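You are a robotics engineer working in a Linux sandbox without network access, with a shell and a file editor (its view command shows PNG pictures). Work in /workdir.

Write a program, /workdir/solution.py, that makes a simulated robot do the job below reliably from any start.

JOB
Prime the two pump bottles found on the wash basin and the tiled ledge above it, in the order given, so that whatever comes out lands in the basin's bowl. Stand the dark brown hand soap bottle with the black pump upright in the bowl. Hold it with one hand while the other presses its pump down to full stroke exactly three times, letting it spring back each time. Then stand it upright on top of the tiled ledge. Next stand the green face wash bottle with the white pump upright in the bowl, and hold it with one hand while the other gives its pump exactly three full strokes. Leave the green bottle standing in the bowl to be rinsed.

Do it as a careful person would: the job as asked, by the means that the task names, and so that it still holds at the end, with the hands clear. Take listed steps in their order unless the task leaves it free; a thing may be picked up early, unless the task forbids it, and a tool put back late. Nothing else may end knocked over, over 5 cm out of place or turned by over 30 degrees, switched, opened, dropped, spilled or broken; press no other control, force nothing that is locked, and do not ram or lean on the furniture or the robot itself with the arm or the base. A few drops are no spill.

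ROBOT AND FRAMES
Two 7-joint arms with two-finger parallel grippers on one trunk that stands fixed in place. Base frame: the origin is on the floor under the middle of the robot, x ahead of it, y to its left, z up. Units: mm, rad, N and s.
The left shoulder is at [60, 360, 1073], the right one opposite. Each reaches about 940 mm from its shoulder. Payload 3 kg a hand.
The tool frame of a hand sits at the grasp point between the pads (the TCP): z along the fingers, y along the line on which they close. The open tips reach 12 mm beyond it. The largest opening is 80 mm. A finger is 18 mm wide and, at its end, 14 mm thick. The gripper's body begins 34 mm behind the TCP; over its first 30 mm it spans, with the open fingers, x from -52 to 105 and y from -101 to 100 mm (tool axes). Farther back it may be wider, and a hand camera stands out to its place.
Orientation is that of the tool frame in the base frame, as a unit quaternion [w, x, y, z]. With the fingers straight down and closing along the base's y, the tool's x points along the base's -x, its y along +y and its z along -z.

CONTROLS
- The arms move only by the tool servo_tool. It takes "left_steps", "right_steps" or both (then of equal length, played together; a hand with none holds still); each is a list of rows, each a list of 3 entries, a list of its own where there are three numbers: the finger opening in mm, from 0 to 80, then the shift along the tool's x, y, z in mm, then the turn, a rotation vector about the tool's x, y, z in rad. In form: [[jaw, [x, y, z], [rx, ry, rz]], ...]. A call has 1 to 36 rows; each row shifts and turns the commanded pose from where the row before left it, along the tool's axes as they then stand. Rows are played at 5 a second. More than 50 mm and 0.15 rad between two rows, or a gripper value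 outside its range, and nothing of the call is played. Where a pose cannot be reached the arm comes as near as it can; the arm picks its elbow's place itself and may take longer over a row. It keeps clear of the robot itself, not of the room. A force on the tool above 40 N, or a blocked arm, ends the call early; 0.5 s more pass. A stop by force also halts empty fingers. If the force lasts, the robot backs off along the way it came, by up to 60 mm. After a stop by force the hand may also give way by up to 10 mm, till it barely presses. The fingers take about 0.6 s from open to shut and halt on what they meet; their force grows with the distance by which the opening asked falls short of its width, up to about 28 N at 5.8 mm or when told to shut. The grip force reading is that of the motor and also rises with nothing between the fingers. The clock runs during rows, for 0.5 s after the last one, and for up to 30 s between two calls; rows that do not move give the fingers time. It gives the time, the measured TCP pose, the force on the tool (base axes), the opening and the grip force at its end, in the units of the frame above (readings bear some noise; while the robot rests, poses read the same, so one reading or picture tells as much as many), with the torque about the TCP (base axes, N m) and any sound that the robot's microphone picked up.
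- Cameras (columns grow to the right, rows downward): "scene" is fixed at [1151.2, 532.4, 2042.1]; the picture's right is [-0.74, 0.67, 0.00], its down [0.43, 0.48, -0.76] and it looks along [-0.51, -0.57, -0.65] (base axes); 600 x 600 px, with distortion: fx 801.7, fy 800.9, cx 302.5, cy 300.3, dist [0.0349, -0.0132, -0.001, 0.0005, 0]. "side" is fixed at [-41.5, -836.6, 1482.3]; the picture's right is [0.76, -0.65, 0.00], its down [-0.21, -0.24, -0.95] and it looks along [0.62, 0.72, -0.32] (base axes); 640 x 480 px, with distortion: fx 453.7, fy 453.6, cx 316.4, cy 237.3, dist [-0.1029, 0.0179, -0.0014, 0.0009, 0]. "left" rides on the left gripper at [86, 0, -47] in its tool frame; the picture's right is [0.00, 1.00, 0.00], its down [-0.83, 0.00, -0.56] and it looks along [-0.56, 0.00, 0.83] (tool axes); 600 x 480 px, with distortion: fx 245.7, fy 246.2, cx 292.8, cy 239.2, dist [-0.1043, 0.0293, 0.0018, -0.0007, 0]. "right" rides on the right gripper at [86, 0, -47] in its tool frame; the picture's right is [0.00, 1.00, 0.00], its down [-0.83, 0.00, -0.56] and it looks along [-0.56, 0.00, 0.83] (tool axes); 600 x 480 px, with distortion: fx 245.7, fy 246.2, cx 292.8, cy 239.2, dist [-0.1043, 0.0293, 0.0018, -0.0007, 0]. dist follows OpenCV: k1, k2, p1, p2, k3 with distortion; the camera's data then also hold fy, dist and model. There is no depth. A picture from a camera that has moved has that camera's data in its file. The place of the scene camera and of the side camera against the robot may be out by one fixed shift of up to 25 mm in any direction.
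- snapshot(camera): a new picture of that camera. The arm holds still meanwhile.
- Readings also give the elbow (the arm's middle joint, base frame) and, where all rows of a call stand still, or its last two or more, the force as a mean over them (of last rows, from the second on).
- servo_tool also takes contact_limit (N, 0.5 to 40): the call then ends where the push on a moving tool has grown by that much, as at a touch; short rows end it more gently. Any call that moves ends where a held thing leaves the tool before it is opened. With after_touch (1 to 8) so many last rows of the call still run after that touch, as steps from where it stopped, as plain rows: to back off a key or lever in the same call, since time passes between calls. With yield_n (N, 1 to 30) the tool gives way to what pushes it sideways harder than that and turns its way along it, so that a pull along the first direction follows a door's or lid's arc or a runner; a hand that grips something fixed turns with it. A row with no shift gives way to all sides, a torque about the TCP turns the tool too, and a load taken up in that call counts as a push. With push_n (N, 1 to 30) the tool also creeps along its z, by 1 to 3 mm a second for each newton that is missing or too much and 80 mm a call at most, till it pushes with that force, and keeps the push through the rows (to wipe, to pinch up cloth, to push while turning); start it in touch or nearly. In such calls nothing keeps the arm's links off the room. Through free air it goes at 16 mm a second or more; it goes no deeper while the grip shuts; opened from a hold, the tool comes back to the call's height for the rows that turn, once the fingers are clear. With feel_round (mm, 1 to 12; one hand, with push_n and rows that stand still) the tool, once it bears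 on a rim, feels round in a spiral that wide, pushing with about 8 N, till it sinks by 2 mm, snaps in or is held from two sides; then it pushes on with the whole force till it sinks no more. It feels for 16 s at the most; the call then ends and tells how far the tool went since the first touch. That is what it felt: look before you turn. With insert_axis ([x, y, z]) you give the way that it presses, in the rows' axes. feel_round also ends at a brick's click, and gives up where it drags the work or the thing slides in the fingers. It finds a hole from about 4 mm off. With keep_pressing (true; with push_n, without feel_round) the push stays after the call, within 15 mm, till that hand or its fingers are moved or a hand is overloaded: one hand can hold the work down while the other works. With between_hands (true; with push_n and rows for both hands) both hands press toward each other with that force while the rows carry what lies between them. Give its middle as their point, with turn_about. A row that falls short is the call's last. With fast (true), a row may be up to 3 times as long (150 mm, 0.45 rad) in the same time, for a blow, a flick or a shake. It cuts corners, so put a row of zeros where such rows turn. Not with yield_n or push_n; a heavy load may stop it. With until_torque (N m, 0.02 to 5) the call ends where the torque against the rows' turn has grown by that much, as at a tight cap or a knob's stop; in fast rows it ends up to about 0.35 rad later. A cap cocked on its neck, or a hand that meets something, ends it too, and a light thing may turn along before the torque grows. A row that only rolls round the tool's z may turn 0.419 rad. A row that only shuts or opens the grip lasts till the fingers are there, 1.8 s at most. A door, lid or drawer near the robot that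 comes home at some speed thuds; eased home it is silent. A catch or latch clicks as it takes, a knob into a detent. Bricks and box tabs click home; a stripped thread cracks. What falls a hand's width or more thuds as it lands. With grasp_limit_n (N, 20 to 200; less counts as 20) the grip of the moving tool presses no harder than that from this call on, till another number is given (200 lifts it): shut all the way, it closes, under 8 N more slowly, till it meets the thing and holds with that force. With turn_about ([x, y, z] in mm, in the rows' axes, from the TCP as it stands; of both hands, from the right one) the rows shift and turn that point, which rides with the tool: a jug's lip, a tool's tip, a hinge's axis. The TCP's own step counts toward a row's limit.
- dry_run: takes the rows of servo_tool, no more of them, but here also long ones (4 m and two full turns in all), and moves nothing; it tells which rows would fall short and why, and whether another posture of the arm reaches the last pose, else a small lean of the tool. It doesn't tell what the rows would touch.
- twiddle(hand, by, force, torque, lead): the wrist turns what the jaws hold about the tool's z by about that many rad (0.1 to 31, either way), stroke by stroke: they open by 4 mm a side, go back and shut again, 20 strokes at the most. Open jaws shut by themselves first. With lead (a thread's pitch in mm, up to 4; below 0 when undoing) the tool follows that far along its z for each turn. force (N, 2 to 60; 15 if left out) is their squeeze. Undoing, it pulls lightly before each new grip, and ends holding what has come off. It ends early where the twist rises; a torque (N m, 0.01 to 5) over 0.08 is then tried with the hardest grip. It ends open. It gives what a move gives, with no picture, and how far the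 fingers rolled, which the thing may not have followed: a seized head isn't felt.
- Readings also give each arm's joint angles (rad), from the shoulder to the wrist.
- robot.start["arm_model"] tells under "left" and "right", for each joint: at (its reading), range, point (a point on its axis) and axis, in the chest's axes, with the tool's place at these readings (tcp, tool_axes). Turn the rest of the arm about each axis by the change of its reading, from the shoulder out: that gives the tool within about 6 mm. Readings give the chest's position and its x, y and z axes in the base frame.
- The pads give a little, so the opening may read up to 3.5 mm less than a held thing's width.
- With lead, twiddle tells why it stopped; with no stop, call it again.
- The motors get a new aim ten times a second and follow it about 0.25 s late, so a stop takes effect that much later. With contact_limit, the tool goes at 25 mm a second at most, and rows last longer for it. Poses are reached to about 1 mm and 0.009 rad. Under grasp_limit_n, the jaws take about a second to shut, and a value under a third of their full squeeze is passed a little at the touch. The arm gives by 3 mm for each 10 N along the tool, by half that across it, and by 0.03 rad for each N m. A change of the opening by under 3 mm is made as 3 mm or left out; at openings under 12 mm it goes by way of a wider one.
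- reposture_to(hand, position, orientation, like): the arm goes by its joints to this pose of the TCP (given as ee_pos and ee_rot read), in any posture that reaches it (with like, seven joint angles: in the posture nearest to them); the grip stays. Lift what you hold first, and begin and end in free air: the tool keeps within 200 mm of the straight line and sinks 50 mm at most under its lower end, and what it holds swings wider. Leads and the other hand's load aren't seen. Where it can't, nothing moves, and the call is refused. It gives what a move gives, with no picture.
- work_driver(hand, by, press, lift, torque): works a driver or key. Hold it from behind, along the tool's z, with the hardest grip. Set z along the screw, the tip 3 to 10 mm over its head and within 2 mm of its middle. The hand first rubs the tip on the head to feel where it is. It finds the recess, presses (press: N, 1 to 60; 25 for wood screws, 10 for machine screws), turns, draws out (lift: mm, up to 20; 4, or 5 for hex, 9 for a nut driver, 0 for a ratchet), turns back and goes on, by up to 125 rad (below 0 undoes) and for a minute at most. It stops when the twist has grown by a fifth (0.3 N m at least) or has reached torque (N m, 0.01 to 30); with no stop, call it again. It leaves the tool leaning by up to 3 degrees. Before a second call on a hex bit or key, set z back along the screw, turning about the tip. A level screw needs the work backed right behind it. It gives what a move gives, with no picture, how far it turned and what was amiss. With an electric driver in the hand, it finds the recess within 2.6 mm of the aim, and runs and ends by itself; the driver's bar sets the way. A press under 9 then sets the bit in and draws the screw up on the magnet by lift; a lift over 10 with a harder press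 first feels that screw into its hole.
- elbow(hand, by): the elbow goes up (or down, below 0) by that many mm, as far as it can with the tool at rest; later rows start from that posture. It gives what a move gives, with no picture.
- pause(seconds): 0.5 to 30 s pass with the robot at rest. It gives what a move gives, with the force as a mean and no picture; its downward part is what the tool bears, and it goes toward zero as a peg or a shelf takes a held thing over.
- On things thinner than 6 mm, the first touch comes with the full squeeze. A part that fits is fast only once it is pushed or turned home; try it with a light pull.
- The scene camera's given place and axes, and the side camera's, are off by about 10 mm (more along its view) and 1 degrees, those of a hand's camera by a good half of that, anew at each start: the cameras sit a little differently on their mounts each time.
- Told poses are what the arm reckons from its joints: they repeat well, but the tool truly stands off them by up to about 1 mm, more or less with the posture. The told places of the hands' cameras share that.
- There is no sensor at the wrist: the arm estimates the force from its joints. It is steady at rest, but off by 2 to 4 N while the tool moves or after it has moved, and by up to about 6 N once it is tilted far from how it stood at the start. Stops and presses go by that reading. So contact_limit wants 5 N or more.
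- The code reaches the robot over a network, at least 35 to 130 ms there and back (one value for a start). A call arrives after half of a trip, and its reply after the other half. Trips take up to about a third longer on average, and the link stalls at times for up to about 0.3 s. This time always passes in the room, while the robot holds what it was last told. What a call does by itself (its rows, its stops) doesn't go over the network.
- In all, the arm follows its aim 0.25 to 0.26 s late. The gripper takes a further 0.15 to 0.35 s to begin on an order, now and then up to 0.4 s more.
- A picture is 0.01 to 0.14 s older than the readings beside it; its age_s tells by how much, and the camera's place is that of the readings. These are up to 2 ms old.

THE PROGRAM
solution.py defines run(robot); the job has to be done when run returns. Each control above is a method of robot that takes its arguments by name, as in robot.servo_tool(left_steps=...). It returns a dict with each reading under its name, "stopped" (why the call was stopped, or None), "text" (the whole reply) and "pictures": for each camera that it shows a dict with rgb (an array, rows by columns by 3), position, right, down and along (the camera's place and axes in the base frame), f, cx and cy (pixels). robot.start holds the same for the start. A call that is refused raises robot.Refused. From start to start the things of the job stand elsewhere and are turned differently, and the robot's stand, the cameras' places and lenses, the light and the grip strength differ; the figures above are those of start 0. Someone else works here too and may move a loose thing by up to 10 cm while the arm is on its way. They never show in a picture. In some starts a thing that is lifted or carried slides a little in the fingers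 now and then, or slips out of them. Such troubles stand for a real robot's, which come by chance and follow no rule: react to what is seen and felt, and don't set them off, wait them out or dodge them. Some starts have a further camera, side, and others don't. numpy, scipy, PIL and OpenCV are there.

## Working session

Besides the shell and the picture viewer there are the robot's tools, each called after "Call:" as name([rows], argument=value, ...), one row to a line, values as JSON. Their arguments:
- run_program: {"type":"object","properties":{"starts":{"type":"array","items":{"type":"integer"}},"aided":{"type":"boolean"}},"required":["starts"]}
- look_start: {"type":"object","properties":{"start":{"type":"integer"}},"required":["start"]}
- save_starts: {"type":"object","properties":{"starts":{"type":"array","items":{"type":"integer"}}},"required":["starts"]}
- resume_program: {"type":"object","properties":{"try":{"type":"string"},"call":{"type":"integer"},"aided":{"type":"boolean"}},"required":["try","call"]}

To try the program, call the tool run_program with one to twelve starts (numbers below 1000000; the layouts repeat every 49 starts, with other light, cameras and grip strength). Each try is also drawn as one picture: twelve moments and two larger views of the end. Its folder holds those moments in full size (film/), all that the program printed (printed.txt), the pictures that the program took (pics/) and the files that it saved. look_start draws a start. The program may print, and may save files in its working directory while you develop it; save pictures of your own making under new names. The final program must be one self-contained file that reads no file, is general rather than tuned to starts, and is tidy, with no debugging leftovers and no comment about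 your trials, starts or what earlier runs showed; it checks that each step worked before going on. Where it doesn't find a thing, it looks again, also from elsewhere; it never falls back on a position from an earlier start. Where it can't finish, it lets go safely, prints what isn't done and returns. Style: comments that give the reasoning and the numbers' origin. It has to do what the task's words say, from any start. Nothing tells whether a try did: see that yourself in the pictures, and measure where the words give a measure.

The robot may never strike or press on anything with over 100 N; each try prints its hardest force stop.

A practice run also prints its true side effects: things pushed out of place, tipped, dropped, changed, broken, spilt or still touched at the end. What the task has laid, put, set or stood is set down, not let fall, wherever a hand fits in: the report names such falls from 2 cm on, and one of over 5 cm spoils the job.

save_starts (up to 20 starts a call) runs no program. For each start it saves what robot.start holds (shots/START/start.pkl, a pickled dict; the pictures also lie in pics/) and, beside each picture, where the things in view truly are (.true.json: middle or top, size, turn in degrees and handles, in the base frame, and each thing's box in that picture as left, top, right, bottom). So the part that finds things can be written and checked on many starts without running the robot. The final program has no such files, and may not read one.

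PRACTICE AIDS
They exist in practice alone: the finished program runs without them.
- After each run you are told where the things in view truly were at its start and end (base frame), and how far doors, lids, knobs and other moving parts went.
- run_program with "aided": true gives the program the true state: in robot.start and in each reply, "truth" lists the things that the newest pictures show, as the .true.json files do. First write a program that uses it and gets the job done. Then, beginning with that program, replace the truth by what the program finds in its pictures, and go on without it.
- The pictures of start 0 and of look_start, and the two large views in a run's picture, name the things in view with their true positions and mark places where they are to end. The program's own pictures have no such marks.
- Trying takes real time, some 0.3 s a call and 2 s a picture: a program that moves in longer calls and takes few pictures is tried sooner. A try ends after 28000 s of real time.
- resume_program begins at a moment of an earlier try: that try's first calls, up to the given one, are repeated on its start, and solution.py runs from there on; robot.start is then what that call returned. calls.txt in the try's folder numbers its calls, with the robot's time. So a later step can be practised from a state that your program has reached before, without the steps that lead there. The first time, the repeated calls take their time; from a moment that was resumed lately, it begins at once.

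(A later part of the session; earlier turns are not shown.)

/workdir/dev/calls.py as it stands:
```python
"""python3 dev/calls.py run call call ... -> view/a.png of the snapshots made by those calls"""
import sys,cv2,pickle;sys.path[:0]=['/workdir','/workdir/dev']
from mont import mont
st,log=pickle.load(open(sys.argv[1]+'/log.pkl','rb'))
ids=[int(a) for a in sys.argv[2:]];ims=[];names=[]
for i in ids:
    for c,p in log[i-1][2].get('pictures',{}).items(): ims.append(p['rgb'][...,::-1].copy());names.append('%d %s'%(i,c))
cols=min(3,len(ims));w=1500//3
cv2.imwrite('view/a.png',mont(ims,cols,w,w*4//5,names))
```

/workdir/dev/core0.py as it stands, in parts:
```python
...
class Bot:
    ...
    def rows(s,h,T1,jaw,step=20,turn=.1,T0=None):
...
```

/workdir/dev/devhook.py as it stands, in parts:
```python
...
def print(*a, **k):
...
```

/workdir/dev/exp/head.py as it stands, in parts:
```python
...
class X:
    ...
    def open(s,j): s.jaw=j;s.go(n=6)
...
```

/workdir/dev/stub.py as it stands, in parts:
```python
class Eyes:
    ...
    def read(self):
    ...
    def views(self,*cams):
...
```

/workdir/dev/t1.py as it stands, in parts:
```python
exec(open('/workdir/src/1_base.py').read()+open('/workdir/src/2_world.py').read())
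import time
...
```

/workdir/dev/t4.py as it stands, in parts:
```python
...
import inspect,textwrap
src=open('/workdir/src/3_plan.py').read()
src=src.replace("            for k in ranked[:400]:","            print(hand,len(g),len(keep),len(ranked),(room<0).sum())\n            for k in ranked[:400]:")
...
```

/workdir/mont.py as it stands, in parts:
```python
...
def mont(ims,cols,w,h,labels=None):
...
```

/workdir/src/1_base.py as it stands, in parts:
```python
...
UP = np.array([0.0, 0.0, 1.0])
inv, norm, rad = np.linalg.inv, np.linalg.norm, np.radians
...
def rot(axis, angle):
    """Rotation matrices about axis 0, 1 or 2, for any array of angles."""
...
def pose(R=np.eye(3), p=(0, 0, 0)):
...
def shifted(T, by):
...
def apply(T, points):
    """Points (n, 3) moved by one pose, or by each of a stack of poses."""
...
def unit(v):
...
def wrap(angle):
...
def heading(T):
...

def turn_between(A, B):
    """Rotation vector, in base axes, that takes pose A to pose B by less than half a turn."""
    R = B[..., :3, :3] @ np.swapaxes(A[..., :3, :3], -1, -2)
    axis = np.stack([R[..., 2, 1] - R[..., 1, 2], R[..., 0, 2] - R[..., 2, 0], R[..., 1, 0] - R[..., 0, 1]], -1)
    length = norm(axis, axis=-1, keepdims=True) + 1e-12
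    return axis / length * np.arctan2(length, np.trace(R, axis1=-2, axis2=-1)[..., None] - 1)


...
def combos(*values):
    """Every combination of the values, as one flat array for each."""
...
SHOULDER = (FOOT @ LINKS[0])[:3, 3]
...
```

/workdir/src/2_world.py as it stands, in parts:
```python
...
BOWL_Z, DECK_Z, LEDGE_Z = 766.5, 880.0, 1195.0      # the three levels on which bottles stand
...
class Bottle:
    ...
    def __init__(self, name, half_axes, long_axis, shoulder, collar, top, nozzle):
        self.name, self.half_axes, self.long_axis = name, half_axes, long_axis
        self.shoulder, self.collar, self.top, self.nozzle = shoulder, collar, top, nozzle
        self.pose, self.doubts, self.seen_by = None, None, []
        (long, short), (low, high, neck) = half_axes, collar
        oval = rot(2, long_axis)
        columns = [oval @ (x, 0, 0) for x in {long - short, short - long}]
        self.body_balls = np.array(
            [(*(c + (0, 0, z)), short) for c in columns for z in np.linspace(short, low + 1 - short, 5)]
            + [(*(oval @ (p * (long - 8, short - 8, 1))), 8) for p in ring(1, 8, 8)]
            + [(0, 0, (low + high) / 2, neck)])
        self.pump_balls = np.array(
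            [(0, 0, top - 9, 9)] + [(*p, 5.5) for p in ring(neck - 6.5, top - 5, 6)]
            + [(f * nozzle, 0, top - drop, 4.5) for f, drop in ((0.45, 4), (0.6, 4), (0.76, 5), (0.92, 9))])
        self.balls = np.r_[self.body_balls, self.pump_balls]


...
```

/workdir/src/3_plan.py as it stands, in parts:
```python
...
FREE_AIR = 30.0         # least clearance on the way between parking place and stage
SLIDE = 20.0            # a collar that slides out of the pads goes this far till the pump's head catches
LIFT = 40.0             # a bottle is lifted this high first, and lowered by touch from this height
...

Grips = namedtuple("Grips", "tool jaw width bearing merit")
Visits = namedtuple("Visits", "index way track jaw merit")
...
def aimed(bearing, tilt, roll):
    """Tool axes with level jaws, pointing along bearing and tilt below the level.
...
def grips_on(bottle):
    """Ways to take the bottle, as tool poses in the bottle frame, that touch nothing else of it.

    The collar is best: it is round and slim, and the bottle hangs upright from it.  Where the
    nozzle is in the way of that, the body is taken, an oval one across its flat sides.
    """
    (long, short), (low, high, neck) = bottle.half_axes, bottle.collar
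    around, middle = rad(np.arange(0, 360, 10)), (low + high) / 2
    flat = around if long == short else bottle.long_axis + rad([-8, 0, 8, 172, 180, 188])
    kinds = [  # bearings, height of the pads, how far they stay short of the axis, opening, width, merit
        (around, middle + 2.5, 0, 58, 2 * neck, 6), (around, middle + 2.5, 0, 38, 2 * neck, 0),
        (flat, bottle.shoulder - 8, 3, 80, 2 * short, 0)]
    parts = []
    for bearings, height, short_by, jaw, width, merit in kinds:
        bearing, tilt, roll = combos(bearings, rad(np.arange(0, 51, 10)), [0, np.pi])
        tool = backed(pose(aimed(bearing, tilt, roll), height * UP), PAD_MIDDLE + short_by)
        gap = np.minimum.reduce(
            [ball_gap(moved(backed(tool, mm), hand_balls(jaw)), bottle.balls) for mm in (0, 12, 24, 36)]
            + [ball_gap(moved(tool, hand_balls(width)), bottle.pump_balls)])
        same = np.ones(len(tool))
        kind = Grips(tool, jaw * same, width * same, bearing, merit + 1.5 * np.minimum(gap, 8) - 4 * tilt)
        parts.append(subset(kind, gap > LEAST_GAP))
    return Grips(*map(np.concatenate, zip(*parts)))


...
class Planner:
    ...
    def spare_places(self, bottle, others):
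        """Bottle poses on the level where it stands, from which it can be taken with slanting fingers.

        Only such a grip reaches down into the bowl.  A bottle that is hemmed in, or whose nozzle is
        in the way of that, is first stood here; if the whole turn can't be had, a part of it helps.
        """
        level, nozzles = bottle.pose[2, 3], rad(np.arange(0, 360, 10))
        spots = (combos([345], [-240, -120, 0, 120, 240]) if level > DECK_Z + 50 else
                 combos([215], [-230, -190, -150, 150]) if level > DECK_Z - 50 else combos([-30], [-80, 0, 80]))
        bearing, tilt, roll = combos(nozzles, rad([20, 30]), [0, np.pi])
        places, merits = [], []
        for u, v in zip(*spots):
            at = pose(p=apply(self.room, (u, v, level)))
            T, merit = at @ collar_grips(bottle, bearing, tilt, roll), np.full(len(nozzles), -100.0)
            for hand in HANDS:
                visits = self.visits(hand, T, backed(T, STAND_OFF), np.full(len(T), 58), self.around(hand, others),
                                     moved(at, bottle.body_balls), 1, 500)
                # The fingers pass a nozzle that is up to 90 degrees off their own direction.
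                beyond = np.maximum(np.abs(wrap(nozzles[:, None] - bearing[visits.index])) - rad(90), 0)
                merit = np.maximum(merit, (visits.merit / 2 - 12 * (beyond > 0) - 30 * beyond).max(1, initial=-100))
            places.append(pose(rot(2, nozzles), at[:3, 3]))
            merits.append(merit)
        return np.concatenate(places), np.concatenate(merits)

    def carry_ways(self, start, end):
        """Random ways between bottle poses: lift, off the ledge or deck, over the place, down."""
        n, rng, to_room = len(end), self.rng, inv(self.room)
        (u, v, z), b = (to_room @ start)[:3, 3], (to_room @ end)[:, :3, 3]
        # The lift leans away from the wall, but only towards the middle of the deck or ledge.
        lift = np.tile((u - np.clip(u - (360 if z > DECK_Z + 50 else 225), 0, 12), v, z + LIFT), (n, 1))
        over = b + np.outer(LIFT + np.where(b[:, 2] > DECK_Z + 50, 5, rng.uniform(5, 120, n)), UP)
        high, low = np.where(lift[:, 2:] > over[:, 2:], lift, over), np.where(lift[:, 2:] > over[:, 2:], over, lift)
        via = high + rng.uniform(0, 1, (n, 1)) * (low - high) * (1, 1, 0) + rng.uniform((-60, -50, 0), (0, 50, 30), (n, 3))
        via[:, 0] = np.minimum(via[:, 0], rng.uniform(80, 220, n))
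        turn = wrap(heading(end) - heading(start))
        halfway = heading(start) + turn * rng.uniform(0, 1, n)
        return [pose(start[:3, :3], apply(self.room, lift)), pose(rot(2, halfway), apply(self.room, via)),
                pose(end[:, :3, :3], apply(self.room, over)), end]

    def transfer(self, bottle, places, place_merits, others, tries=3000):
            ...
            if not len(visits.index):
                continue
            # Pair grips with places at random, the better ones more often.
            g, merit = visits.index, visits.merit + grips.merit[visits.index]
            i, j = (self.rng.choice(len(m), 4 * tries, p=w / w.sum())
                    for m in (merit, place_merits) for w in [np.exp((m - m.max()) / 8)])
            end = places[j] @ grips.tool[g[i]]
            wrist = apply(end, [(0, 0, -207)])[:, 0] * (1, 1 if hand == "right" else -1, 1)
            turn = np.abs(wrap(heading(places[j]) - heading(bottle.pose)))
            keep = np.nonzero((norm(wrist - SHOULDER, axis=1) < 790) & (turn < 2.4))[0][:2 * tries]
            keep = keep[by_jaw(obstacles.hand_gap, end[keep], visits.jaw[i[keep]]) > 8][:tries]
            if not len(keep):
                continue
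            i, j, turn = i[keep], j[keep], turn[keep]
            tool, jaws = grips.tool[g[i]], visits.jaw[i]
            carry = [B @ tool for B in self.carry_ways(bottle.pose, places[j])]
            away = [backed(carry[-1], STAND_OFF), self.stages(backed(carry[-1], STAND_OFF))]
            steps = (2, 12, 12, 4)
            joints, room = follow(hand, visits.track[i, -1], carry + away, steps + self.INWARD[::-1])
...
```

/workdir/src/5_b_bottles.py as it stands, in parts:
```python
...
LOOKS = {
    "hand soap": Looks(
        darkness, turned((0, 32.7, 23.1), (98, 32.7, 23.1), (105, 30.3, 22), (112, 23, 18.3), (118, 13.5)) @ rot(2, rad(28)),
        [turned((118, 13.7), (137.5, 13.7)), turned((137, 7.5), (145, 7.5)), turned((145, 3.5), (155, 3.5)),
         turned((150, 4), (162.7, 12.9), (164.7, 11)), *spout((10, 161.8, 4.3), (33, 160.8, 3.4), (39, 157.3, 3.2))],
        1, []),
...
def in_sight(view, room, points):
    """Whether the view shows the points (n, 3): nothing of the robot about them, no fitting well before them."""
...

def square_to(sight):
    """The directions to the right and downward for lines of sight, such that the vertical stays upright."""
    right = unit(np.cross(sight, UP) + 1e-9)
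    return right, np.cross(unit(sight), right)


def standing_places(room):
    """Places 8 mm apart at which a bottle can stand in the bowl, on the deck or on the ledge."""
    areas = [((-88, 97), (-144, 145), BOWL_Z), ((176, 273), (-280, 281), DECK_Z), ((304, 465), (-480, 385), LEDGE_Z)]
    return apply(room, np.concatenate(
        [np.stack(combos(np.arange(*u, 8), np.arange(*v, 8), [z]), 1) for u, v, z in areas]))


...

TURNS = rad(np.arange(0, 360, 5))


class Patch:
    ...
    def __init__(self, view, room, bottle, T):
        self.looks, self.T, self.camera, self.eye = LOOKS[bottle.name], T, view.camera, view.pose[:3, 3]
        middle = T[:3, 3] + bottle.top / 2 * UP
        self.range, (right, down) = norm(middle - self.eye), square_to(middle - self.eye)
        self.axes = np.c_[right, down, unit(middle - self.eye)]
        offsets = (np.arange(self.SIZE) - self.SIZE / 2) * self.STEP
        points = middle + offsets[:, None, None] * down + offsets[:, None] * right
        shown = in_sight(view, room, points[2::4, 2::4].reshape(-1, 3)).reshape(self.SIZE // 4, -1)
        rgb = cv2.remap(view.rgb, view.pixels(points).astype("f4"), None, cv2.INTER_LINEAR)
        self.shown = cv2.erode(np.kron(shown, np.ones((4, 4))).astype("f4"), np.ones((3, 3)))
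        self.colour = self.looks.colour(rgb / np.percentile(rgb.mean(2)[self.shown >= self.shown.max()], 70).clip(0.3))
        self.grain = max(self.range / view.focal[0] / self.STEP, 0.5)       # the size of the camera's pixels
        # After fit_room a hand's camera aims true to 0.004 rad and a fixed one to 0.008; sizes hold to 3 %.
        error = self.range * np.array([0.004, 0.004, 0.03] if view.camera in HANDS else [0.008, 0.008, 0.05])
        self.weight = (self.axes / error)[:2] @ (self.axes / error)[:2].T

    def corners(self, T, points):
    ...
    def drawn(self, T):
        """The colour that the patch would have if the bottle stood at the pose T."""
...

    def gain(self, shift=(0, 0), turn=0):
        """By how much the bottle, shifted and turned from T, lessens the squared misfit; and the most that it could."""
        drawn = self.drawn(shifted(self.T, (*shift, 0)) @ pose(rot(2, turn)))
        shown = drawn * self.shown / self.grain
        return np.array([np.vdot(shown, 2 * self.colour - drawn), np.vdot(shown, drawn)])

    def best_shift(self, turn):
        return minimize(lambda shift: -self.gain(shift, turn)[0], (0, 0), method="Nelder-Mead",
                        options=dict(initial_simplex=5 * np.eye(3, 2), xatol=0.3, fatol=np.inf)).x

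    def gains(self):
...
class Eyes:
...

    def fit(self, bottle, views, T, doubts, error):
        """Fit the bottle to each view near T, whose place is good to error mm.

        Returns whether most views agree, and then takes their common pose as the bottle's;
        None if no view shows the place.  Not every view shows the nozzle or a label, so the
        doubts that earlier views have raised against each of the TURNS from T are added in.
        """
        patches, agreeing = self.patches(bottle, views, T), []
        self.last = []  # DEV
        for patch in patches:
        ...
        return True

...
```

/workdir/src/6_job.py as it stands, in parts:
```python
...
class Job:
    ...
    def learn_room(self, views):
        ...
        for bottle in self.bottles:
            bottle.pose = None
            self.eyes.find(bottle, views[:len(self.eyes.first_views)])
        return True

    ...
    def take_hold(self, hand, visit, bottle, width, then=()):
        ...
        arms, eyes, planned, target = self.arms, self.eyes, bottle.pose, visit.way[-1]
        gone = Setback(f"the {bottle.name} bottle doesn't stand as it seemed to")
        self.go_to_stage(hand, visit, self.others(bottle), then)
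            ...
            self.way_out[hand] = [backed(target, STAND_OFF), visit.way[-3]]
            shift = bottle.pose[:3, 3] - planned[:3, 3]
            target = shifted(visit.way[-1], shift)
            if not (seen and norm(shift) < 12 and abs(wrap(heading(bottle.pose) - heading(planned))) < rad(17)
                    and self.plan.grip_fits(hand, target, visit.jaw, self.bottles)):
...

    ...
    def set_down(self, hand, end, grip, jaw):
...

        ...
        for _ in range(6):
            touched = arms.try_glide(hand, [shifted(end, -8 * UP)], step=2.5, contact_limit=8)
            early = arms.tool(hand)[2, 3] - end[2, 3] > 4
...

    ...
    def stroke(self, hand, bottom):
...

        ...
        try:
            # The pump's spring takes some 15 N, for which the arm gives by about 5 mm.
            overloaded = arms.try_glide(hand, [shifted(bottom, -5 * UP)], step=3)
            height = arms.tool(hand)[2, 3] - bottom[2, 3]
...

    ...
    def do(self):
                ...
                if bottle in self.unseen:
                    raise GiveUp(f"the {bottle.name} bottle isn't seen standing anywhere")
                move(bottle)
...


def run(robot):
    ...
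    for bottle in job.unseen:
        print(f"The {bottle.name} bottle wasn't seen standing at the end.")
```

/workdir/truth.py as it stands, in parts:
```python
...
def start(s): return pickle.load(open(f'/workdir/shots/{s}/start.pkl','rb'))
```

```bash
cd /workdir && grep -n -E "prime|push" runs/016_start206/trace.txt runs/016_start203/trace.txt | cut -c1-150; python3 - <<'E'
import pickle,numpy as np
st,log=pickle.load(open('/workdir/runs/016_start206/log.pkl','rb'))
for i in range(58,72):
    n,k,r=log[i]
    if n!='snapshot': print(i+1,n,r['t'],r['left_ee_pos'],r['left_wrist_force'],r['left_opening'],r['left_grasp_force'],'|',r['right_ee_pos'],r['right_wrist_force'],r['right_opening'],(r['stopped'] or '')[:40])
print(log[60][1])
st,log=pickle.load(open('/workdir/runs/016_start211/log.pkl','rb'))
print([(i+1,n[:4]) for i,(n,k,r) in enumerate(log[:30])])
st,log=pickle.load(open('/workdir/runs/016_start203/log.pkl','rb'))
for i in range(9,19):
    n,k,r=log[i]
    if n!='snapshot': print(i+1,r['left_ee_pos'],r['left_joint angles'])
E
```

```text
runs/016_start206/trace.txt:8:-- prime right m139 (-28,48,899 b110 t10 und) (-29,51,936 b130 t90 und) 102.6
runs/016_start206/trace.txt:12:    push 10.3 1.8 stopped in row 2 (left hand): the force on the tool passed its limit at 40 N (the readings are from a
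runs/016_start206/trace.txt:13:    push 17.5 -1.3     push 24.9 -1.7 
runs/016_start206/trace.txt:14:    push 20.9 -1.5     push 26.7 -1.6 
runs/016_start206/trace.txt:25:-- prime right m136 (-28,54,892 b100 t10 und) (-28,56,928 b110 t90 und) 317.1
runs/016_start206/trace.txt:29:    push 19.8 -0.7     push 27.0 -0.8 
runs/016_start206/trace.txt:30:    push 24.8 -0.5     push 29.0 -0.6 
runs/016_start206/trace.txt:31:    push 24.0 -0.5     push 29.8 -0.5 
runs/016_start203/trace.txt:10:-- prime left m141 (-40,3,900 b-120 t20 und) (-40,2,937 b60 t72 top) 125.2
runs/016_start203/trace.txt:14:    push 14.9 1.1     push 17.4 -0.2     push 20.7 -0.8     push 26.5 -0.8 
runs/016_start203/trace.txt:15:    push 16.7 0.7     push 19.5 -1.1     push 25.0 -1.2 
runs/016_start203/trace.txt:16:    push 16.4 0.7     push 18.9 -0.9     push 22.1 -1.2 
runs/016_start203/trace.txt:27:-- prime right m132 (-31,50,892 b90 t10 und) (-30,53,929 b-140 t55 top) 340.3
runs/016_start203/trace.txt:31:    push 28.5 0.7 
runs/016_start203/trace.txt:32:    push 32.1 0.8 
59 servo_tool 137.7 [382.0, 308.2, 954.5] [-0.4, -0.8, 1.5] 0.0 30.1 | [382.6, 305.2, 899.1] [3.6, -1.8, 3.4] 27.3 
60 servo_tool 140.1 [382.9, 307.5, 935.1] [-2.6, 0.6, 16.2] 0.0 29.4 | [383.0, 305.2, 899.4] [5.2, -2.2, 3.4] 27.3 
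61 servo_tool 141.3 [383.3, 307.3, 937.3] [-1.5, 0.2, 11.8] 8.6 5.0 | [383.0, 305.1, 899.4] [3.9, -0.5, 3.3] 27.3 stopped in row 2 (left hand): the force 
62 servo_tool 143.3 [382.2, 309.2, 959.5] [-0.2, -1.1, -1.3] 0.0 0.0 | [382.9, 305.1, 899.4] [3.9, -1.2, 3.8] 27.3 
63 pause 144.9 [382.2, 309.2, 959.7] [-0.1, -1.2, -1.2] 0.0 0.1 | [383.0, 305.1, 899.4] [3.6, -1.8, 3.8] 27.3 
64 servo_tool 147.5 [382.3, 308.1, 935.7] [-0.8, 2.2, 15.3] 0.0 0.0 | [383.0, 304.9, 899.5] [3.5, -1.7, 3.8] 27.3 
65 servo_tool 148.5 [382.2, 308.2, 934.2] [-0.5, 1.9, 16.3] 0.0 0.0 | [383.0, 305.0, 899.4] [3.9, -2.8, 3.6] 27.3 
66 servo_tool 149.5 [382.2, 308.2, 933.8] [-1.7, 2.7, 23.7] 0.0 0.1 | [383.0, 305.0, 899.4] [4.3, -1.3, 3.6] 27.3 
67 servo_tool 151.7 [381.2, 307.4, 956.0] [-0.2, -0.7, -0.9] 0.0 0.1 | [382.9, 305.1, 899.4] [3.2, -2.0, 4.0] 27.3 
68 pause 153.3 [381.3, 307.5, 955.9] [-0.3, -0.7, -1.0] 0.0 0.0 | [382.9, 305.1, 899.4] [3.2, -2.3, 3.6] 27.3 
69 servo_tool 155.7 [382.2, 307.8, 935.5] [-3.8, -2.3, 16.8] 0.0 0.2 | [383.0, 305.1, 899.4] [3.8, -1.2, 3.1] 27.3 
70 servo_tool 156.7 [382.1, 307.9, 934.0] [-5.4, -2.1, 19.9] 0.0 0.0 | [383.0, 305.1, 899.4] [4.9, -1.0, 3.2] 27.3 
71 servo_tool 157.7 [382.1, 307.9, 933.9] [-5.8, -1.7, 25.7] 0.0 0.0 | [383.0, 305.1, 899.4] [6.0, 0.2, 3.2] 27.3 
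72 servo_tool 159.9 [381.3, 309.3, 955.1] [0.6, -0.6, -1.3] 0.0 0.1 | [382.9, 305.2, 899.4] [4.0, -1.8, 3.3] 27.3 
{'left_steps': [[0.0, [-0.004374271787387585, -0.003477433653984008, 1.2499875092181583], [9.202638546279214e-20, -1.7167944626765945e-19, -3.483376143498387e-17]], [0.0, [-0.004374271787341399, -0.0034774336540408513, 1.249987509218272], [9.202638546279214e-20, -1.7167944626765945e-19, -3.483376143498387e-17]]]}
[(1, 'serv'), (2, 'serv'), (3, 'serv'), (4, 'serv'), (5, 'serv'), (6, 'serv'), (7, 'snap'), (8, 'snap'), (9, 'snap'), (10, 'snap'), (11, 'snap'), (12, 'snap'), (13, 'snap'), (14, 'snap'), (15, 'serv'), (16, 'serv'), (17, 'serv'), (18, 'snap'), (19, 'snap'), (20, 'serv'), (21, 'snap'), (22, 'serv'), (23, 'serv'), (24, 'serv'), (25, 'serv'), (26, 'snap'), (27, 'snap'), (28, 'snap'), (29, 'snap'), (30, 'serv')]
15 [351.6, 108.0, 1410.7] [-0.176, -0.827, 0.461, 1.937, 0.442, 1.494, 0.117]
16 [247.9, 400.6, 1259.8] [-0.356, -0.929, 0.295, 2.33, -0.227, 2.016, -0.112]
17 [175.9, 438.1, 1282.7] [-0.284, -0.963, 0.143, 2.313, -0.367, 2.251, -0.408]
18 [230.2, 359.5, 1404.7] [-0.01, -0.902, 0.003, 1.901, 0.005, 2.14, -0.806]
```

```bash
cd /workdir && cat > dev/strokes.py <<'E'
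import sys,re,glob
for d in sorted(sum((glob.glob(a) for a in sys.argv[1:]),[])):
    try: t=open(d+'/trace.txt').read()
    except: t=open(d+'/printed.txt').read()
    out=[]
    for blk in t.split('-- prime')[1:]:
        blk=blk.split('\n--')[0];lean=re.findall(r't(\d+) ',blk.split('\n')[0])[-1]
        S=[re.findall(r'push (\S+) (\S+)',l) for l in blk.splitlines() if 'push' in l]
        out.append('t'+lean+' '+' '.join('%s@%.0f/%d'%(s[-1][1],float(s[-1][0]),len(s)) for s in S))
    print(d[-3:],' | '.join(out))
E
python3 dev/strokes.py 'runs/016*' 'runs/014*'; python3 dev/calls.py runs/016_start211 11 12 18 19 21 27
```

```text
200 t90 -1.5@22/3 -1.7@21/3 -1.5@20/3
201 t90 -0.9@25/2 -1.0@28/2 -0.9@26/2 | t90 0.0@23/2 -0.1@28/2 -0.2@24/2
202 t90 -1.5@23/2 -1.6@23/2 -1.6@25/2 | t55 0.9@21/2 0.8@28/3 0.8@29/3
200 t72 -0.7@21/3 -0.8@21/3 -0.9@20/3 | t72 0.0@23/3 0.2@27/4 0.4@23/3
203 t72 -0.8@26/4 -1.2@25/3 -1.2@22/3 | t55 0.7@28/1 0.8@32/1
204 t90 -1.0@22/3 -1.4@25/3 -1.2@22/3 | t72 0.5@24/2 0.7@20/2 0.5@25/2
205 t72 -1.0@30/5 -1.1@23/4 -1.1@29/5 | t55 0.6@29/1 0.6@30/1 0.5@29/1
206 t90 1.8@10/1 -1.7@25/2 -1.6@27/2 | t90 -0.8@27/2 -0.6@29/2 -0.5@30/2
207 t72 -0.6@26/3 -0.5@27/3 -0.6@27/3 | t55 
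208 t90 -1.4@31/3 -1.5@31/3 -1.4@30/3 | t90 -0.4@25/2 -0.3@32/2 -0.5@31/2
209 t72 -0.7@22/3 -0.9@26/3 -1.0@29/4 | t90 -0.4@25/2 -0.1@28/2 -0.1@28/2
210 t90 -1.2@23/2 -1.1@22/2 -1.3@20/2 | t55 0.9@26/2 0.6@21/1 1.0@20/1
211 t72 -0.5@18/2 -0.6@22/3 -0.5@25/3 | t90 -0.5@26/4 -0.6@26/4 -0.6@26/4
212 t72 -1.7@23/3 -1.6@25/4 -1.7@24/4 | t55 -0.1@27/3 -0.2@30/3 -0.2@26/3
213 t90 -1.2@26/2 -1.3@25/2 -1.5@26/2 | t55 2.0@25/2 1.9@25/2 1.9@27/2
```

View /workdir/view/a.png

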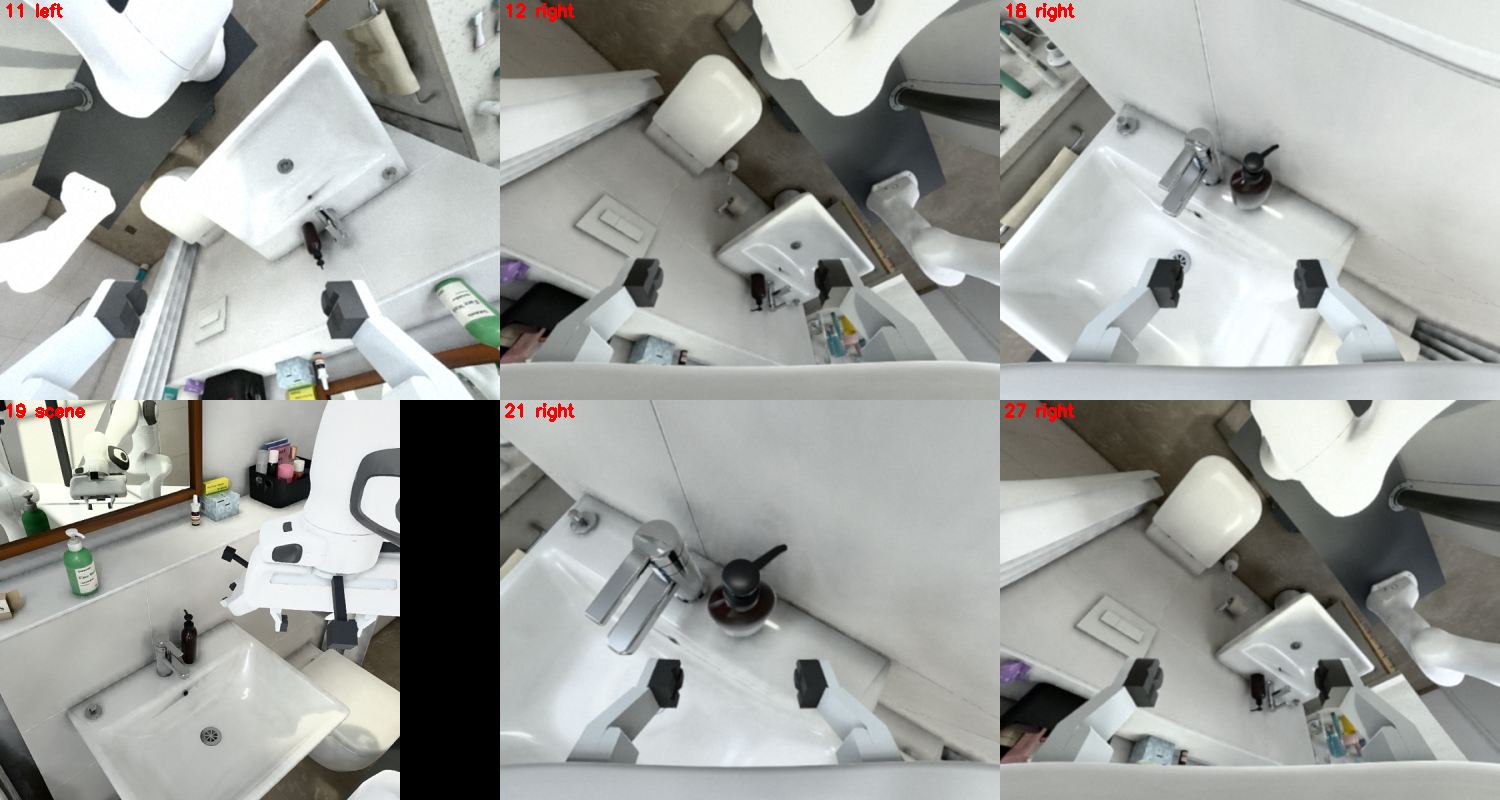

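```bash
cd /workdir && cat > dev/grips.py <<'E'
"""last picture before each carry that slid"""
import sys,cv2,pickle,glob,numpy as np;sys.path[:0]=['/workdir','/workdir/dev']
from mont import mont
ims=[];names=[]
for run,which in [a.split(':') for a in sys.argv[1:]]:
    st,log=pickle.load(open(glob.glob('runs/'+run)[0]+'/log.pkl','rb'))
    G=[]
    for i,(n,k,r) in enumerate(log[:-1]):
        if n!='servo_tool':continue
        h='left' if 'left_steps' in k else 'right';rows=k[h+'_steps']
        if len(rows)==6 and rows[0][0]==0 and not np.any(rows[0][1]) and h+'_steps' in log[i+1][1] and log[i+1][2][h+'_ee_pos'][2]>r[h+'_ee_pos'][2]+15:
            j=max(j for j in range(i) if log[j][0]=='snapshot');G.append(j)
    j=G[int(which)];ims.append(list(log[j][2]['pictures'].values())[0]['rgb'][100:,100:500,::-1].copy());names.append(run+' #'+which)
cv2.imwrite('view/a.png',mont(ims,4,360,340,names))
E
python3 dev/grips.py 016_start200:1 014_start200:1 016_start209:1 016_start207:2 016_start205:0 016_start205:2 016_start211:2 014_start202:1; ls runs | grep -E "start(103|132)"; grep -hE "move|lifted|down|left the" runs/013_start103/printed.txt runs/013_start132/printed.txt | cut -c1-140
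```

```text
013_start103
013_start132
-- move hand soap left m64 (207,-172,1012 b10 t-0 top) (219,-200,1012 b-0 t-0 top) 18.6
  lifted 28.0 [1.0, 0.8, -7.6]
  down stopped in row 15 (left hand): [-0.3 -0.1 -0.1] [0.8, 0.6, -4.1] 28.0
-- move hand soap right m70 (219,-199,1012 b-29 t-0 top) (220,-228,1012 b-40 t-0 top) 91.4
  lifted 28.2 [-4.4, 0.0, 1.0]
  down stopped in row 13 (right hand) [ 0.3 -0.2  0.5] [-2.8, 0.7, 2.9] 28.2
-- move hand soap left m78 (220,-229,1012 b-40 t-0 top) (220,-228,1012 b-40 t-0 top) 144.7
  lifted 28.2 [0.8, 1.9, -6.0]
  down stopped in row 15 (left hand): [ 1.2 -0.3 -0.3] [-0.6, 1.6, -1.9] 28.2
-- move hand soap left m80 (220,-228,1012 b-40 t-0 top) (220,152,1012 b-50 t-0 top) 204.7
  lifted 23.2 [0.2, 1.4, -7.1]
Trying again: the left hand stayed 365 mm short: stopped in row 4 (left hand): the held thing left the tool; the commanded pose is now the m
-- move hand soap right m72 (187,-210,1011 b-80 t20 top) (-42,2,900 b-55 t20 top) 256.2
  lifted 27.8 [-1.2, 2.3, -0.4]
  down stopped in row 13 (right hand) [-0.4  0.   0.8] [-2.1, 1.5, 1.9] 27.8
-- move hand soap right m119 (-40,1,899 b-74 t20 top) (343,21,1328 b-30 t20 top) 382.9
  lifted 28.5 [-3.0, 1.3, -1.7]
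  down stopped in row 14 (right hand) [-1.2 -0.8  0.3] [-1.3, 1.2, 4.0] 28.5
-- move face wash right m120 (325,-227,1321 b-29 t20 top) (9,-77,892 b-65 t20 top) 436.8
  lifted 28.5 [-2.3, 0.1, -2.4]
  down stopped in row 11 (right hand) [0.1 0.9 3.8] [-3.5, 1.2, 4.2] 28.5
-- move hand soap left m116 (232,-244,1013 b-14 t20 top) (10,77,900 b80 t20 top) 18.4
  lifted 23.7 [0.4, 1.0, -1.4]
  down stopped in row 4 (left hand):  [-0.9 -0.1 20.4] [1.3, 0.7, 2.4] 23.7
-- move hand soap left m120 (8,78,899 b68 t20 top) (342,-141,1328 b20 t20 top) 159.4
  lifted 28.6 [2.3, 2.0, -2.7]
  down stopped in row 15 (left hand): [-0.1  0.4 -0.2] [0.4, 0.3, 2.3] 28.6
-- move face wash right m116 (321,59,1321 b21 t30 top) (8,79,892 b20 t30 top) 211.5
  lifted 28.3 [-0.6, 0.4, -5.2]
  down stopped in row 14 (right hand) [0.2 0.3 1.5] [0.9, 0.0, -3.7] 27.9
```

View /workdir/view/a.png

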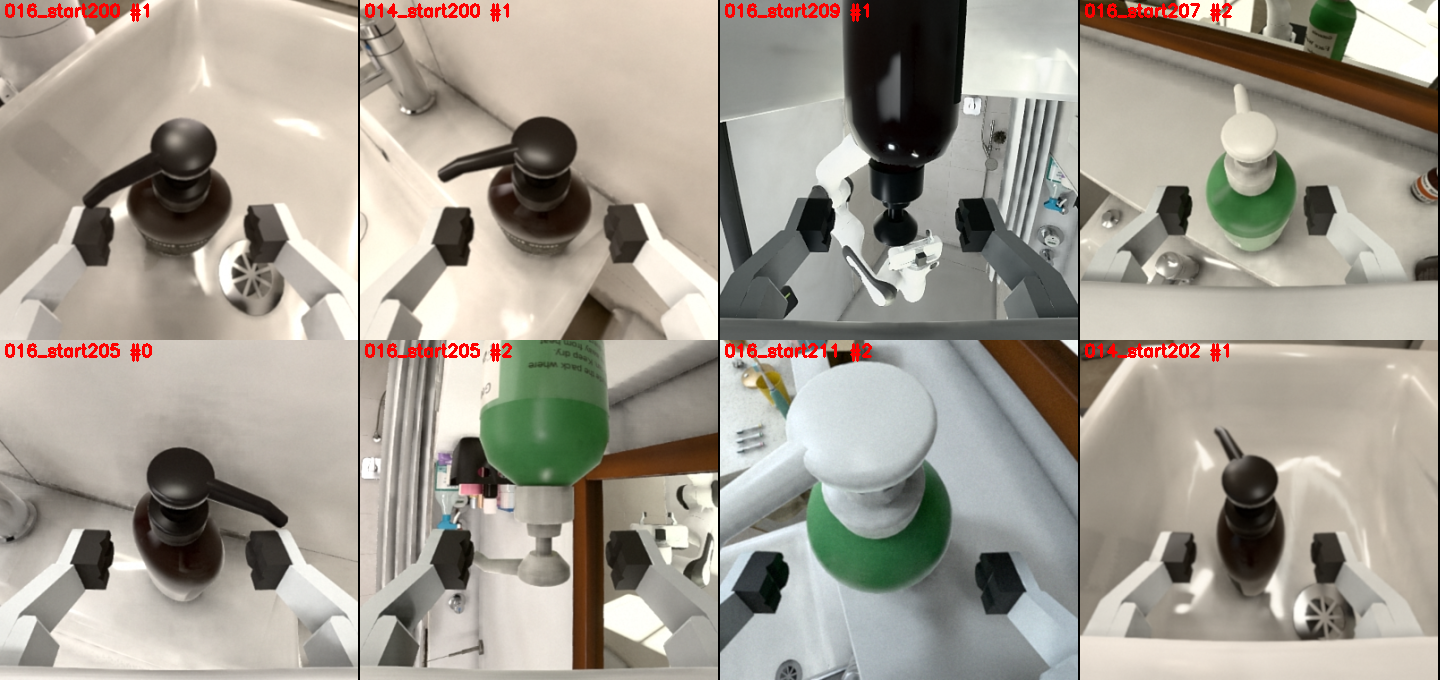

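```bash
cd /workdir && cp -r src dev/src_v3 && python3 - <<'E'
def sub(p,*pairs):
    s=open(p).read()
    for a,b in pairs:
        assert s.count(a)==1,(p,s.count(a),a)
        s=s.replace(a,b)
    open(p,'w').write(s)
sub('src/1_base.py',('''def turn_between(A, B):''','''def lies(T):
    """Whether a bottle at the pose T is on its side."""
    return T[2, 2] < 0.5


def turn_between(A, B):'''))
sub('src/2_world.py',('''        self.pose, self.doubts, self.seen_by = None, None, []
''','''        self.middle, self.pose, self.doubts, self.seen_by = top / 2 * UP, None, None, []
'''))
sub('src/3_plan.py',
('''SLIDE = 20.0 ''','''SLIDE = 26.0 '''),
('''    The collar is best: it is round and slim, and the bottle hangs upright from it.  Where the
    nozzle is in the way of that, the body is taken, an oval one across its flat sides.
    """''','''    The collar is best: it is round and slim, and the bottle hangs upright from it; best of all
    with one finger under the nozzle, which catches it if it slides.  Where the nozzle is in the
    way, the body is taken, an oval one across its flat sides.  A fallen bottle is taken from above
    by its body, near enough to its weight not to swivel.
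    """'''),
('''    kinds = [  # bearings, height of the pads, how far they stay short of the axis, opening, width, merit
        (around, middle + 2.5, 0, 58, 2 * neck, 6), (around, middle + 2.5, 0, 38, 2 * neck, 0),
        (flat, bottle.shoulder - 8, 3, 80, 2 * short, 0)]
''','''    kinds = [  # bearings, height of the pads, how far they stay short of the axis, opening, width, merit
        (around, middle + 2.5, 0, 58, 2 * neck, 6), (around, middle + 2.5, 0, 38, 2 * neck, 0),
        (flat, bottle.shoulder - 8, 3, 80, 2 * short, 0)]
    if lies(bottle.pose):
        down = np.arctan2(-bottle.pose[2, 1], -bottle.pose[2, 0]) + rad(np.arange(-24, 25, 8))
        kinds = [(down, bottle.shoulder - below, 3, 80, 2 * long, 0) for below in (8, 18)]
'''),
('''        same = np.ones(len(tool))
        kind = Grips(tool, jaw * same, width * same, bearing, merit + 1.5 * np.minimum(gap, 8) - 4 * tilt)
''','''        same, catch = np.ones(len(tool)), (height > low) & (np.abs(np.sin(bearing)) > 0.85)
        kind = Grips(tool, jaw * same, width * same, merit + 16 * catch + 1.5 * np.minimum(gap, 8) - 4 * tilt)
'''),
('"tool jaw width bearing merit"','"tool jaw width merit"'),
('''        level, nozzles = bottle.pose[2, 3], rad(np.arange(0, 360, 10))
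        spots = (combos([345], [-240, -120, 0, 120, 240]) if level > DECK_Z + 50 else
                 combos([215], [-230, -190, -150, 150]) if level > DECK_Z - 50 else combos([-30], [-80, 0, 80]))
''','''        spots = ([(345, v, LEDGE_Z) for v in (-240, -120, 0, 120, 240)]
                 + [(215, v, DECK_Z) for v in (-230, -190, -150, 150)] + [(-30, v, BOWL_Z) for v in (-80, 0, 80)])
        nozzles = rad(np.arange(0, 360, 10))
'''),
('''        for u, v in zip(*spots):
            at = pose(p=apply(self.room, (u, v, level)))
''','''        for spot in [spot for spot in spots if lies(bottle.pose) or abs(spot[2] - bottle.pose[2, 3]) < 10]:
            at = pose(p=apply(self.room, spot))
'''),
('''        in the way of that, is first stood here; if the whole turn can't be had, a part of it helps.
''','''        in the way of that, is first stood here; if the whole turn can't be had, a part of it helps.
        A fallen bottle may be stood on any level.
'''),
('''        lift = np.tile((u - np.clip(u - (360 if z > DECK_Z + 50 else 225), 0, 12), v, z + LIFT), (n, 1))
''','''        # A fallen bottle needs room for its foot to swing down.
        rise = LIFT + 60 * lies(start)
        lift = np.tile((u - np.clip(u - (360 if z > DECK_Z + 50 else 225), 0, 12), v, z + rise), (n, 1))
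'''),
('''        turn = wrap(heading(end) - heading(start))
        halfway = heading(start) + turn * rng.uniform(0, 1, n)
        return [pose(start[:3, :3], apply(self.room, lift)), pose(rot(2, halfway), apply(self.room, via)),
''','''        halfway = Rotation.from_rotvec(turn_between(start, end) * rng.uniform(0, 1, (n, 1))).as_matrix() @ start[:3, :3]
        return [pose(start[:3, :3], apply(self.room, lift)), pose(halfway, apply(self.room, via)),
'''),
('''            turn = np.abs(wrap(heading(places[j]) - heading(bottle.pose)))
            keep = np.nonzero((norm(wrist - SHOULDER, axis=1) < 790) & (turn < 2.4))[0][:2 * tries]
''','''            turn = norm(turn_between(bottle.pose, places[j]), axis=1)
            keep = np.nonzero((norm(wrist - SHOULDER, axis=1) < 790) & (turn < 2.6))[0][:2 * tries]
'''))
sub('src/6_job.py',
('''            shift = bottle.pose[:3, 3] - planned[:3, 3]
''','''            shift = apply(bottle.pose, bottle.middle) - apply(planned, bottle.middle)
'''),
('abs(wrap(heading(bottle.pose) - heading(planned))) < rad(17)','norm(turn_between(planned, bottle.pose)) < rad(17)'),
('''[shifted(end, -8 * UP)], step=2.5''','''[shifted(end, -15 * UP)], step=2.5'''),
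("shifted(bottom, -5 * UP)], step=3)","shifted(bottom, -4 * UP)], step=3)"),
("gives by about 5 mm","gives by about 4 mm"),
("isn't seen standing anywhere","isn't seen anywhere"),
("wasn't seen standing at the end","wasn't seen at the end"),
("doesn't stand as it seemed to","isn't as it seemed from afar"))
p='src/5_b_bottles.py';s=open(p).read()
a=s.index('def standing_places');b=s.index('TURNS = ')
s=s[:a]+'''def resting_poses(room, bottle):
    """Poses in which the bottle can stand, 8 mm apart, or lie, 12 mm apart, in the bowl, on the deck or on the ledge."""
    poses, radius = [], bottle.half_axes[1]
    for (u0, u1), (v0, v1), z in [((-88, 97), (-144, 145), BOWL_Z), ((176, 273), (-280, 281), DECK_Z),
                                  ((304, 465), (-480, 385), LEDGE_Z)]:
        poses.append(pose(p=np.stack(combos(np.arange(u0, u1, 8), np.arange(v0, v1, 8), [z]), 1)))
        *middle, swing = combos(np.arange(u0, u1, 12), np.arange(v0, v1, 12), [z + radius], rad(np.arange(0, 360, 20)))
        poses.append(pose(aimed(swing, 0, 0), np.stack(middle, 1)) @ pose(p=(0, 0, -60)))
    return room @ np.concatenate(poses)


def rough_scores(view, room, bottle, poses):
    """By how much the bottle's colour is stronger where its body would be than on both sides of that."""
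    (long, short), total = bottle.half_axes, 0
    offsets = np.array([-long - 16, -0.7 * short, 0, 0.7 * short, long + 16])[:, None, None]
    for z in (25, 55, 85, 100):
        axis = apply(poses, [z * UP])[:, 0]
        pixels = view.pixels(axis + offsets * unit(np.cross(axis - view.pose[:3, 3], poses[:, :3, 2]))).astype("f4")
        rgb = cv2.remap(view.rgb, pixels, None, cv2.INTER_LINEAR, borderMode=cv2.BORDER_REPLICATE)
        colour = LOOKS[bottle.name].colour(rgb / rgb.mean(2).max(0).clip(0.3, 1)[:, None])
        score = (colour[1:4].mean(0) - colour[[0, 4]].mean(0)) / 4
        score[score != 0] *= in_sight(view, room, axis[score != 0])
        total += score
    return total


'''+s[b:]
a=s.index('def square_to');b=s.index('def resting_poses');s=s[:a]+s[b:]
open(p,'w').write(s)
sub(p,
('''        middle = T[:3, 3] + bottle.top / 2 * UP
        self.range, (right, down) = norm(middle - self.eye), square_to(middle - self.eye)
        self.axes = np.c_[right, down, unit(middle - self.eye)]
''','''        self.middle = apply(T, bottle.middle)
        self.range, sight = norm(self.middle - self.eye), unit(self.middle - self.eye)
        right = unit(np.cross(sight, UP) + 1e-9)
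        self.axes = np.c_[right, np.cross(sight, right), sight]
'''),
('''        points = middle + offsets[:, None, None] * down + offsets[:, None] * right
''','''        points = self.middle + offsets[:, None, None] * self.axes[:, 1] + offsets[:, None] * right
'''),
('''        self.weight = (self.axes / error)[:2] @ (self.axes / error)[:2].T
''','''        self.weight = np.diag([0, 0, error[0] ** -2])
        self.weight[:2, :2] = (self.axes / error)[:2] @ (self.axes / error)[:2].T

    def posed(self, shift, turn):
        """T shifted along x and y, swung about the vertical by shift[2] mm at its ends, and turned about its own axis."""
        swing = pose(rot(2, shift[2] / 80), self.middle + (*shift[:2], 0)) @ pose(p=-self.middle)
        return swing @ self.T @ pose(rot(2, turn))
'''),
('''    def gain(self, shift=(0, 0), turn=0):''','''    def gain(self, shift=(0, 0, 0), turn=0):'''),
('''self.drawn(shifted(self.T, (*shift, 0)) @ pose(rot(2, turn)))''','''self.drawn(self.posed(shift, turn))'''),
('''        return minimize(lambda shift: -self.gain(shift, turn)[0], (0, 0), method="Nelder-Mead",
                        options=dict(initial_simplex=5 * np.eye(3, 2), xatol=0.3, fatol=np.inf)).x
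''','''        """For a standing bottle a swing would be just another turn, and is left out."""
        free = np.eye(3)[:3 if lies(self.T) else 2]
        return minimize(lambda x: -self.gain(x @ free, turn)[0], np.zeros(len(free)), method="Nelder-Mead",
                        options=dict(initial_simplex=5 * np.eye(len(free) + 1, len(free)), xatol=0.3, fatol=np.inf)).x @ free
'''))
s=open(p).read();a=s.index('    def fit(self')
s=s[:a]+'''    def fit(self, bottle, patches, doubts, error):
        """Fit the bottle to each patch, whose place is good to error mm; None unless most of them agree.

        Not every view shows the nozzle or a label, so the doubts that earlier views have raised
        against each of the TURNS are added in.
        """
        agreeing, total = [], 0
        self.last = []  # DEV
        for patch in patches:
            gains = patch.gains()
            turn = TURNS[np.argmax(gains)]
            shift = patch.best_shift(turn)
            gain, most = patch.gain(shift, turn)
            total += gain
            self.last.append('%.0f:q%.2f/%.0f,%.0f,%.0f' % (patch.range, gain / (most + 1e-9), most, norm(shift[:2] @ patch.axes[:2, :2]), np.degrees(wrap(turn))))  # DEV
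            if gain > self.AGREES * max(most, self.ENOUGH) and norm(shift[:2] @ patch.axes[:2, :2]) < 25:
                agreeing.append(patch)
                doubts = doubts - gains
        print('    fit', bottle.name, 'lying' if patches and lies(patches[0].T) else '', '%.0f' % total, *self.last)  # DEV
        if 2 * len(agreeing) < max(len(patches), 1):
            return None
        best = np.argmin(doubts)
        shift = np.linalg.solve(sum(patch.weight for patch in agreeing) + np.eye(3) / error ** 2,
                                sum(patch.weight @ patch.best_shift(TURNS[best]) for patch in agreeing))
        # The cap lets one clear sight of the nozzle from near by overrule all earlier views.
        return Sighting(total, agreeing[0].posed(shift, TURNS[best]), np.minimum(np.roll(doubts - doubts[best], -best), 200),
                        [patch.camera for patch in agreeing])

    @staticmethod
    def note(bottle, sighting):
        """A bottle that is missed keeps its last pose, to be steered clear of."""
        bottle.seen_by = []
        if sighting:
            _, bottle.pose, bottle.doubts, bottle.seen_by = sighting
        return bool(sighting)

    def follow(self, bottle, views):
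        """Whether the bottle is still where it was; None if no view shows that place."""
        patches = self.patches(bottle, views, bottle.pose)
        return self.note(bottle, self.fit(bottle, patches, bottle.doubts, error=4)) if patches else None

    def find(self, bottle, views):
        """Look for the bottle where it was last seen, else in the likeliest of all poses.

        From afar a fallen bottle can pass for a standing one, or for one that lies the other way
        round, so poses that score nearly as well as the first to fit get their try too.
        """
        if bottle.seen_by and self.follow(bottle, views):
            return True
        poses = resting_poses(self.room, bottle)
        ends = apply(poses, [0 * UP, bottle.top * UP])
        scores = sum(rough_scores(view, self.room, bottle, poses) for view in views)
        sightings, least = [], 0.5
        for _ in range(6):
            i = np.argmax(scores)
            print('    try %.2f' % scores[i], end='')  # DEV
            sighting = scores[i] > least and self.fit(bottle, self.patches(bottle, views, poses[i]), 0 * TURNS, error=20)
            if sighting:
                sightings.append(sighting)
                least = max(least, 0.8 * scores[i])
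            scores[norm(ends - ends[i], axis=2).max(1) < 70] = 0
        return self.note(bottle, max(sightings, key=lambda sighting: sighting.gain, default=None))
'''
s=s.replace('''TURNS = rad(np.arange(0, 360, 5))
''','''TURNS = rad(np.arange(0, 360, 5))
Sighting = namedtuple("Sighting", "gain pose doubts cameras")
''')
open(p,'w').write(s)
sub('src/6_job.py',('''            bottle.pose = None
''','''            bottle.pose, bottle.seen_by = None, []
'''))
E
cat dev/b9.py dev/common.py dev/data.py dev/stub.py
```

```text
exec(open('/workdir/dev/b1.py').read())
CS=pickle.load(open('dev/cams_start.pkl','rb'));E=[[],[]];t=time.time()
for s in range(52):
    V,true=start_views(s);ey=Eyes.__new__(Eyes);ey.room,errs=CS[s]
    for v in V: v.correct(errs[v.camera])
    places=standing_places(ey.room)
    for k,T in enumerate(true_poses(truth(s))[1]):
        b=the_bottles()[k];ok=ey.find(b,V);sc=sum(rough_scores(v,ey.room,b,places) for v in V);far=norm(places-T[:3,3],axis=1)>60
        if not ok: print(s,k,'not found',ey.last);continue
        e=perr(b.pose,T);E[k].append(np.r_[e,sc[~far].max(),sc[far].max()])
        if norm(e[:3])>12 or abs(e[3])>15 or sc[far].max()>.8*sc[~far].max(): print(s,k,E[k][-1],ey.last,apply(inv(ey.room),places[far][sc[far].argmax()]),flush=True)
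print(time.time()-t)
for k in (0,1): print(np.percentile(E[k],[0,5,25,50,75,95,100],axis=0))
import sys,glob,time,pickle,os;sys.path[:0]=['/workdir','/workdir/dev']
exec(''.join(open(f).read() for f in sorted(glob.glob('/workdir/src/[1-9]_*.py'))))
from truth import truth,start
np.set_printoptions(precision=2,suppress=True,linewidth=220)
def true_poses(th):
    b=th['wash basin bowl'];room=pose(rot(2,rad(b['yaw']-180)),b['top'][:2]+[0]);out=[]
    for n,a in(('hand soap',-152),('face wash',-90)):
        t=th[n+' bottle'];out.append(pose(rot(2,rad(t['yaw']+a)),t['centre'][:2]+[t['foot_top_z'][0]]))
    return room,out
def desc(room,T):
    T=inv(room)@T;z=T[:3,2];return '(%4.0f,%4.0f,%4.0f b%4.0f t%2.0f %s)'%(*T[:3,3],np.degrees(np.arctan2(z[1],z[0])),np.degrees(np.arcsin(-z[2])),'top' if T[2,0]>0 else 'und')
import pickle,glob,numpy as np
def shots(run):
    """(index, camera, picture, readings, truth) for each picture of a run"""
    st,log=pickle.load(open(run+'/log.pkl','rb'));cur=dict(st);th={t['name']:t for t in st.get('truth',[])}
    for c,p in st['pictures'].items(): yield -1,c,p,dict(cur),dict(th)
    for i,(n,k,r) in enumerate(log):
        cur.update(r);th.update({t['name']:t for t in r.get('truth',[])})
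        if n=='snapshot': yield i,k['camera'],r['pictures'][k['camera']],dict(cur),dict(th)

class Eyes:
    def __init__(self, arms):
        self.arms=arms;self.th={};self.room=None
        self.first_views=self.read()
    def read(self):
        for t in self.arms.readings.get('truth',[]): self.th[t['name']]=t
        return [0]
    def views(self,*cams):
        for c in cams or ['scene']: self.arms.picture(c)
        return self.read()
    def find_room(self,views):
        b=self.th['wash basin bowl'];self.room=pose(rot(2,rad(b['yaw']-180)),b['top'][:2]+[0]);return True
    def true(self,bottle):
        t=self.th[bottle.name+' bottle'];a=-152 if bottle.name=='hand soap' else -90
        return pose(rot(2,rad(t['yaw']+a)),t['centre'][:2]+[t['foot_top_z'][0]]) if t['tilt']<20 else None
    def follow(self,bottle,views):
        T=self.true(bottle)
        if T is None or bottle.pose is None or norm((T-bottle.pose)[:3,3])>25: return False
        bottle.pose=T;return True
    def find(self,bottle,views):
        T=self.true(bottle)
        if T is None or getattr(self.arms.robot,'blind',lambda:False)(): return False
        bottle.pose=T;return True
```

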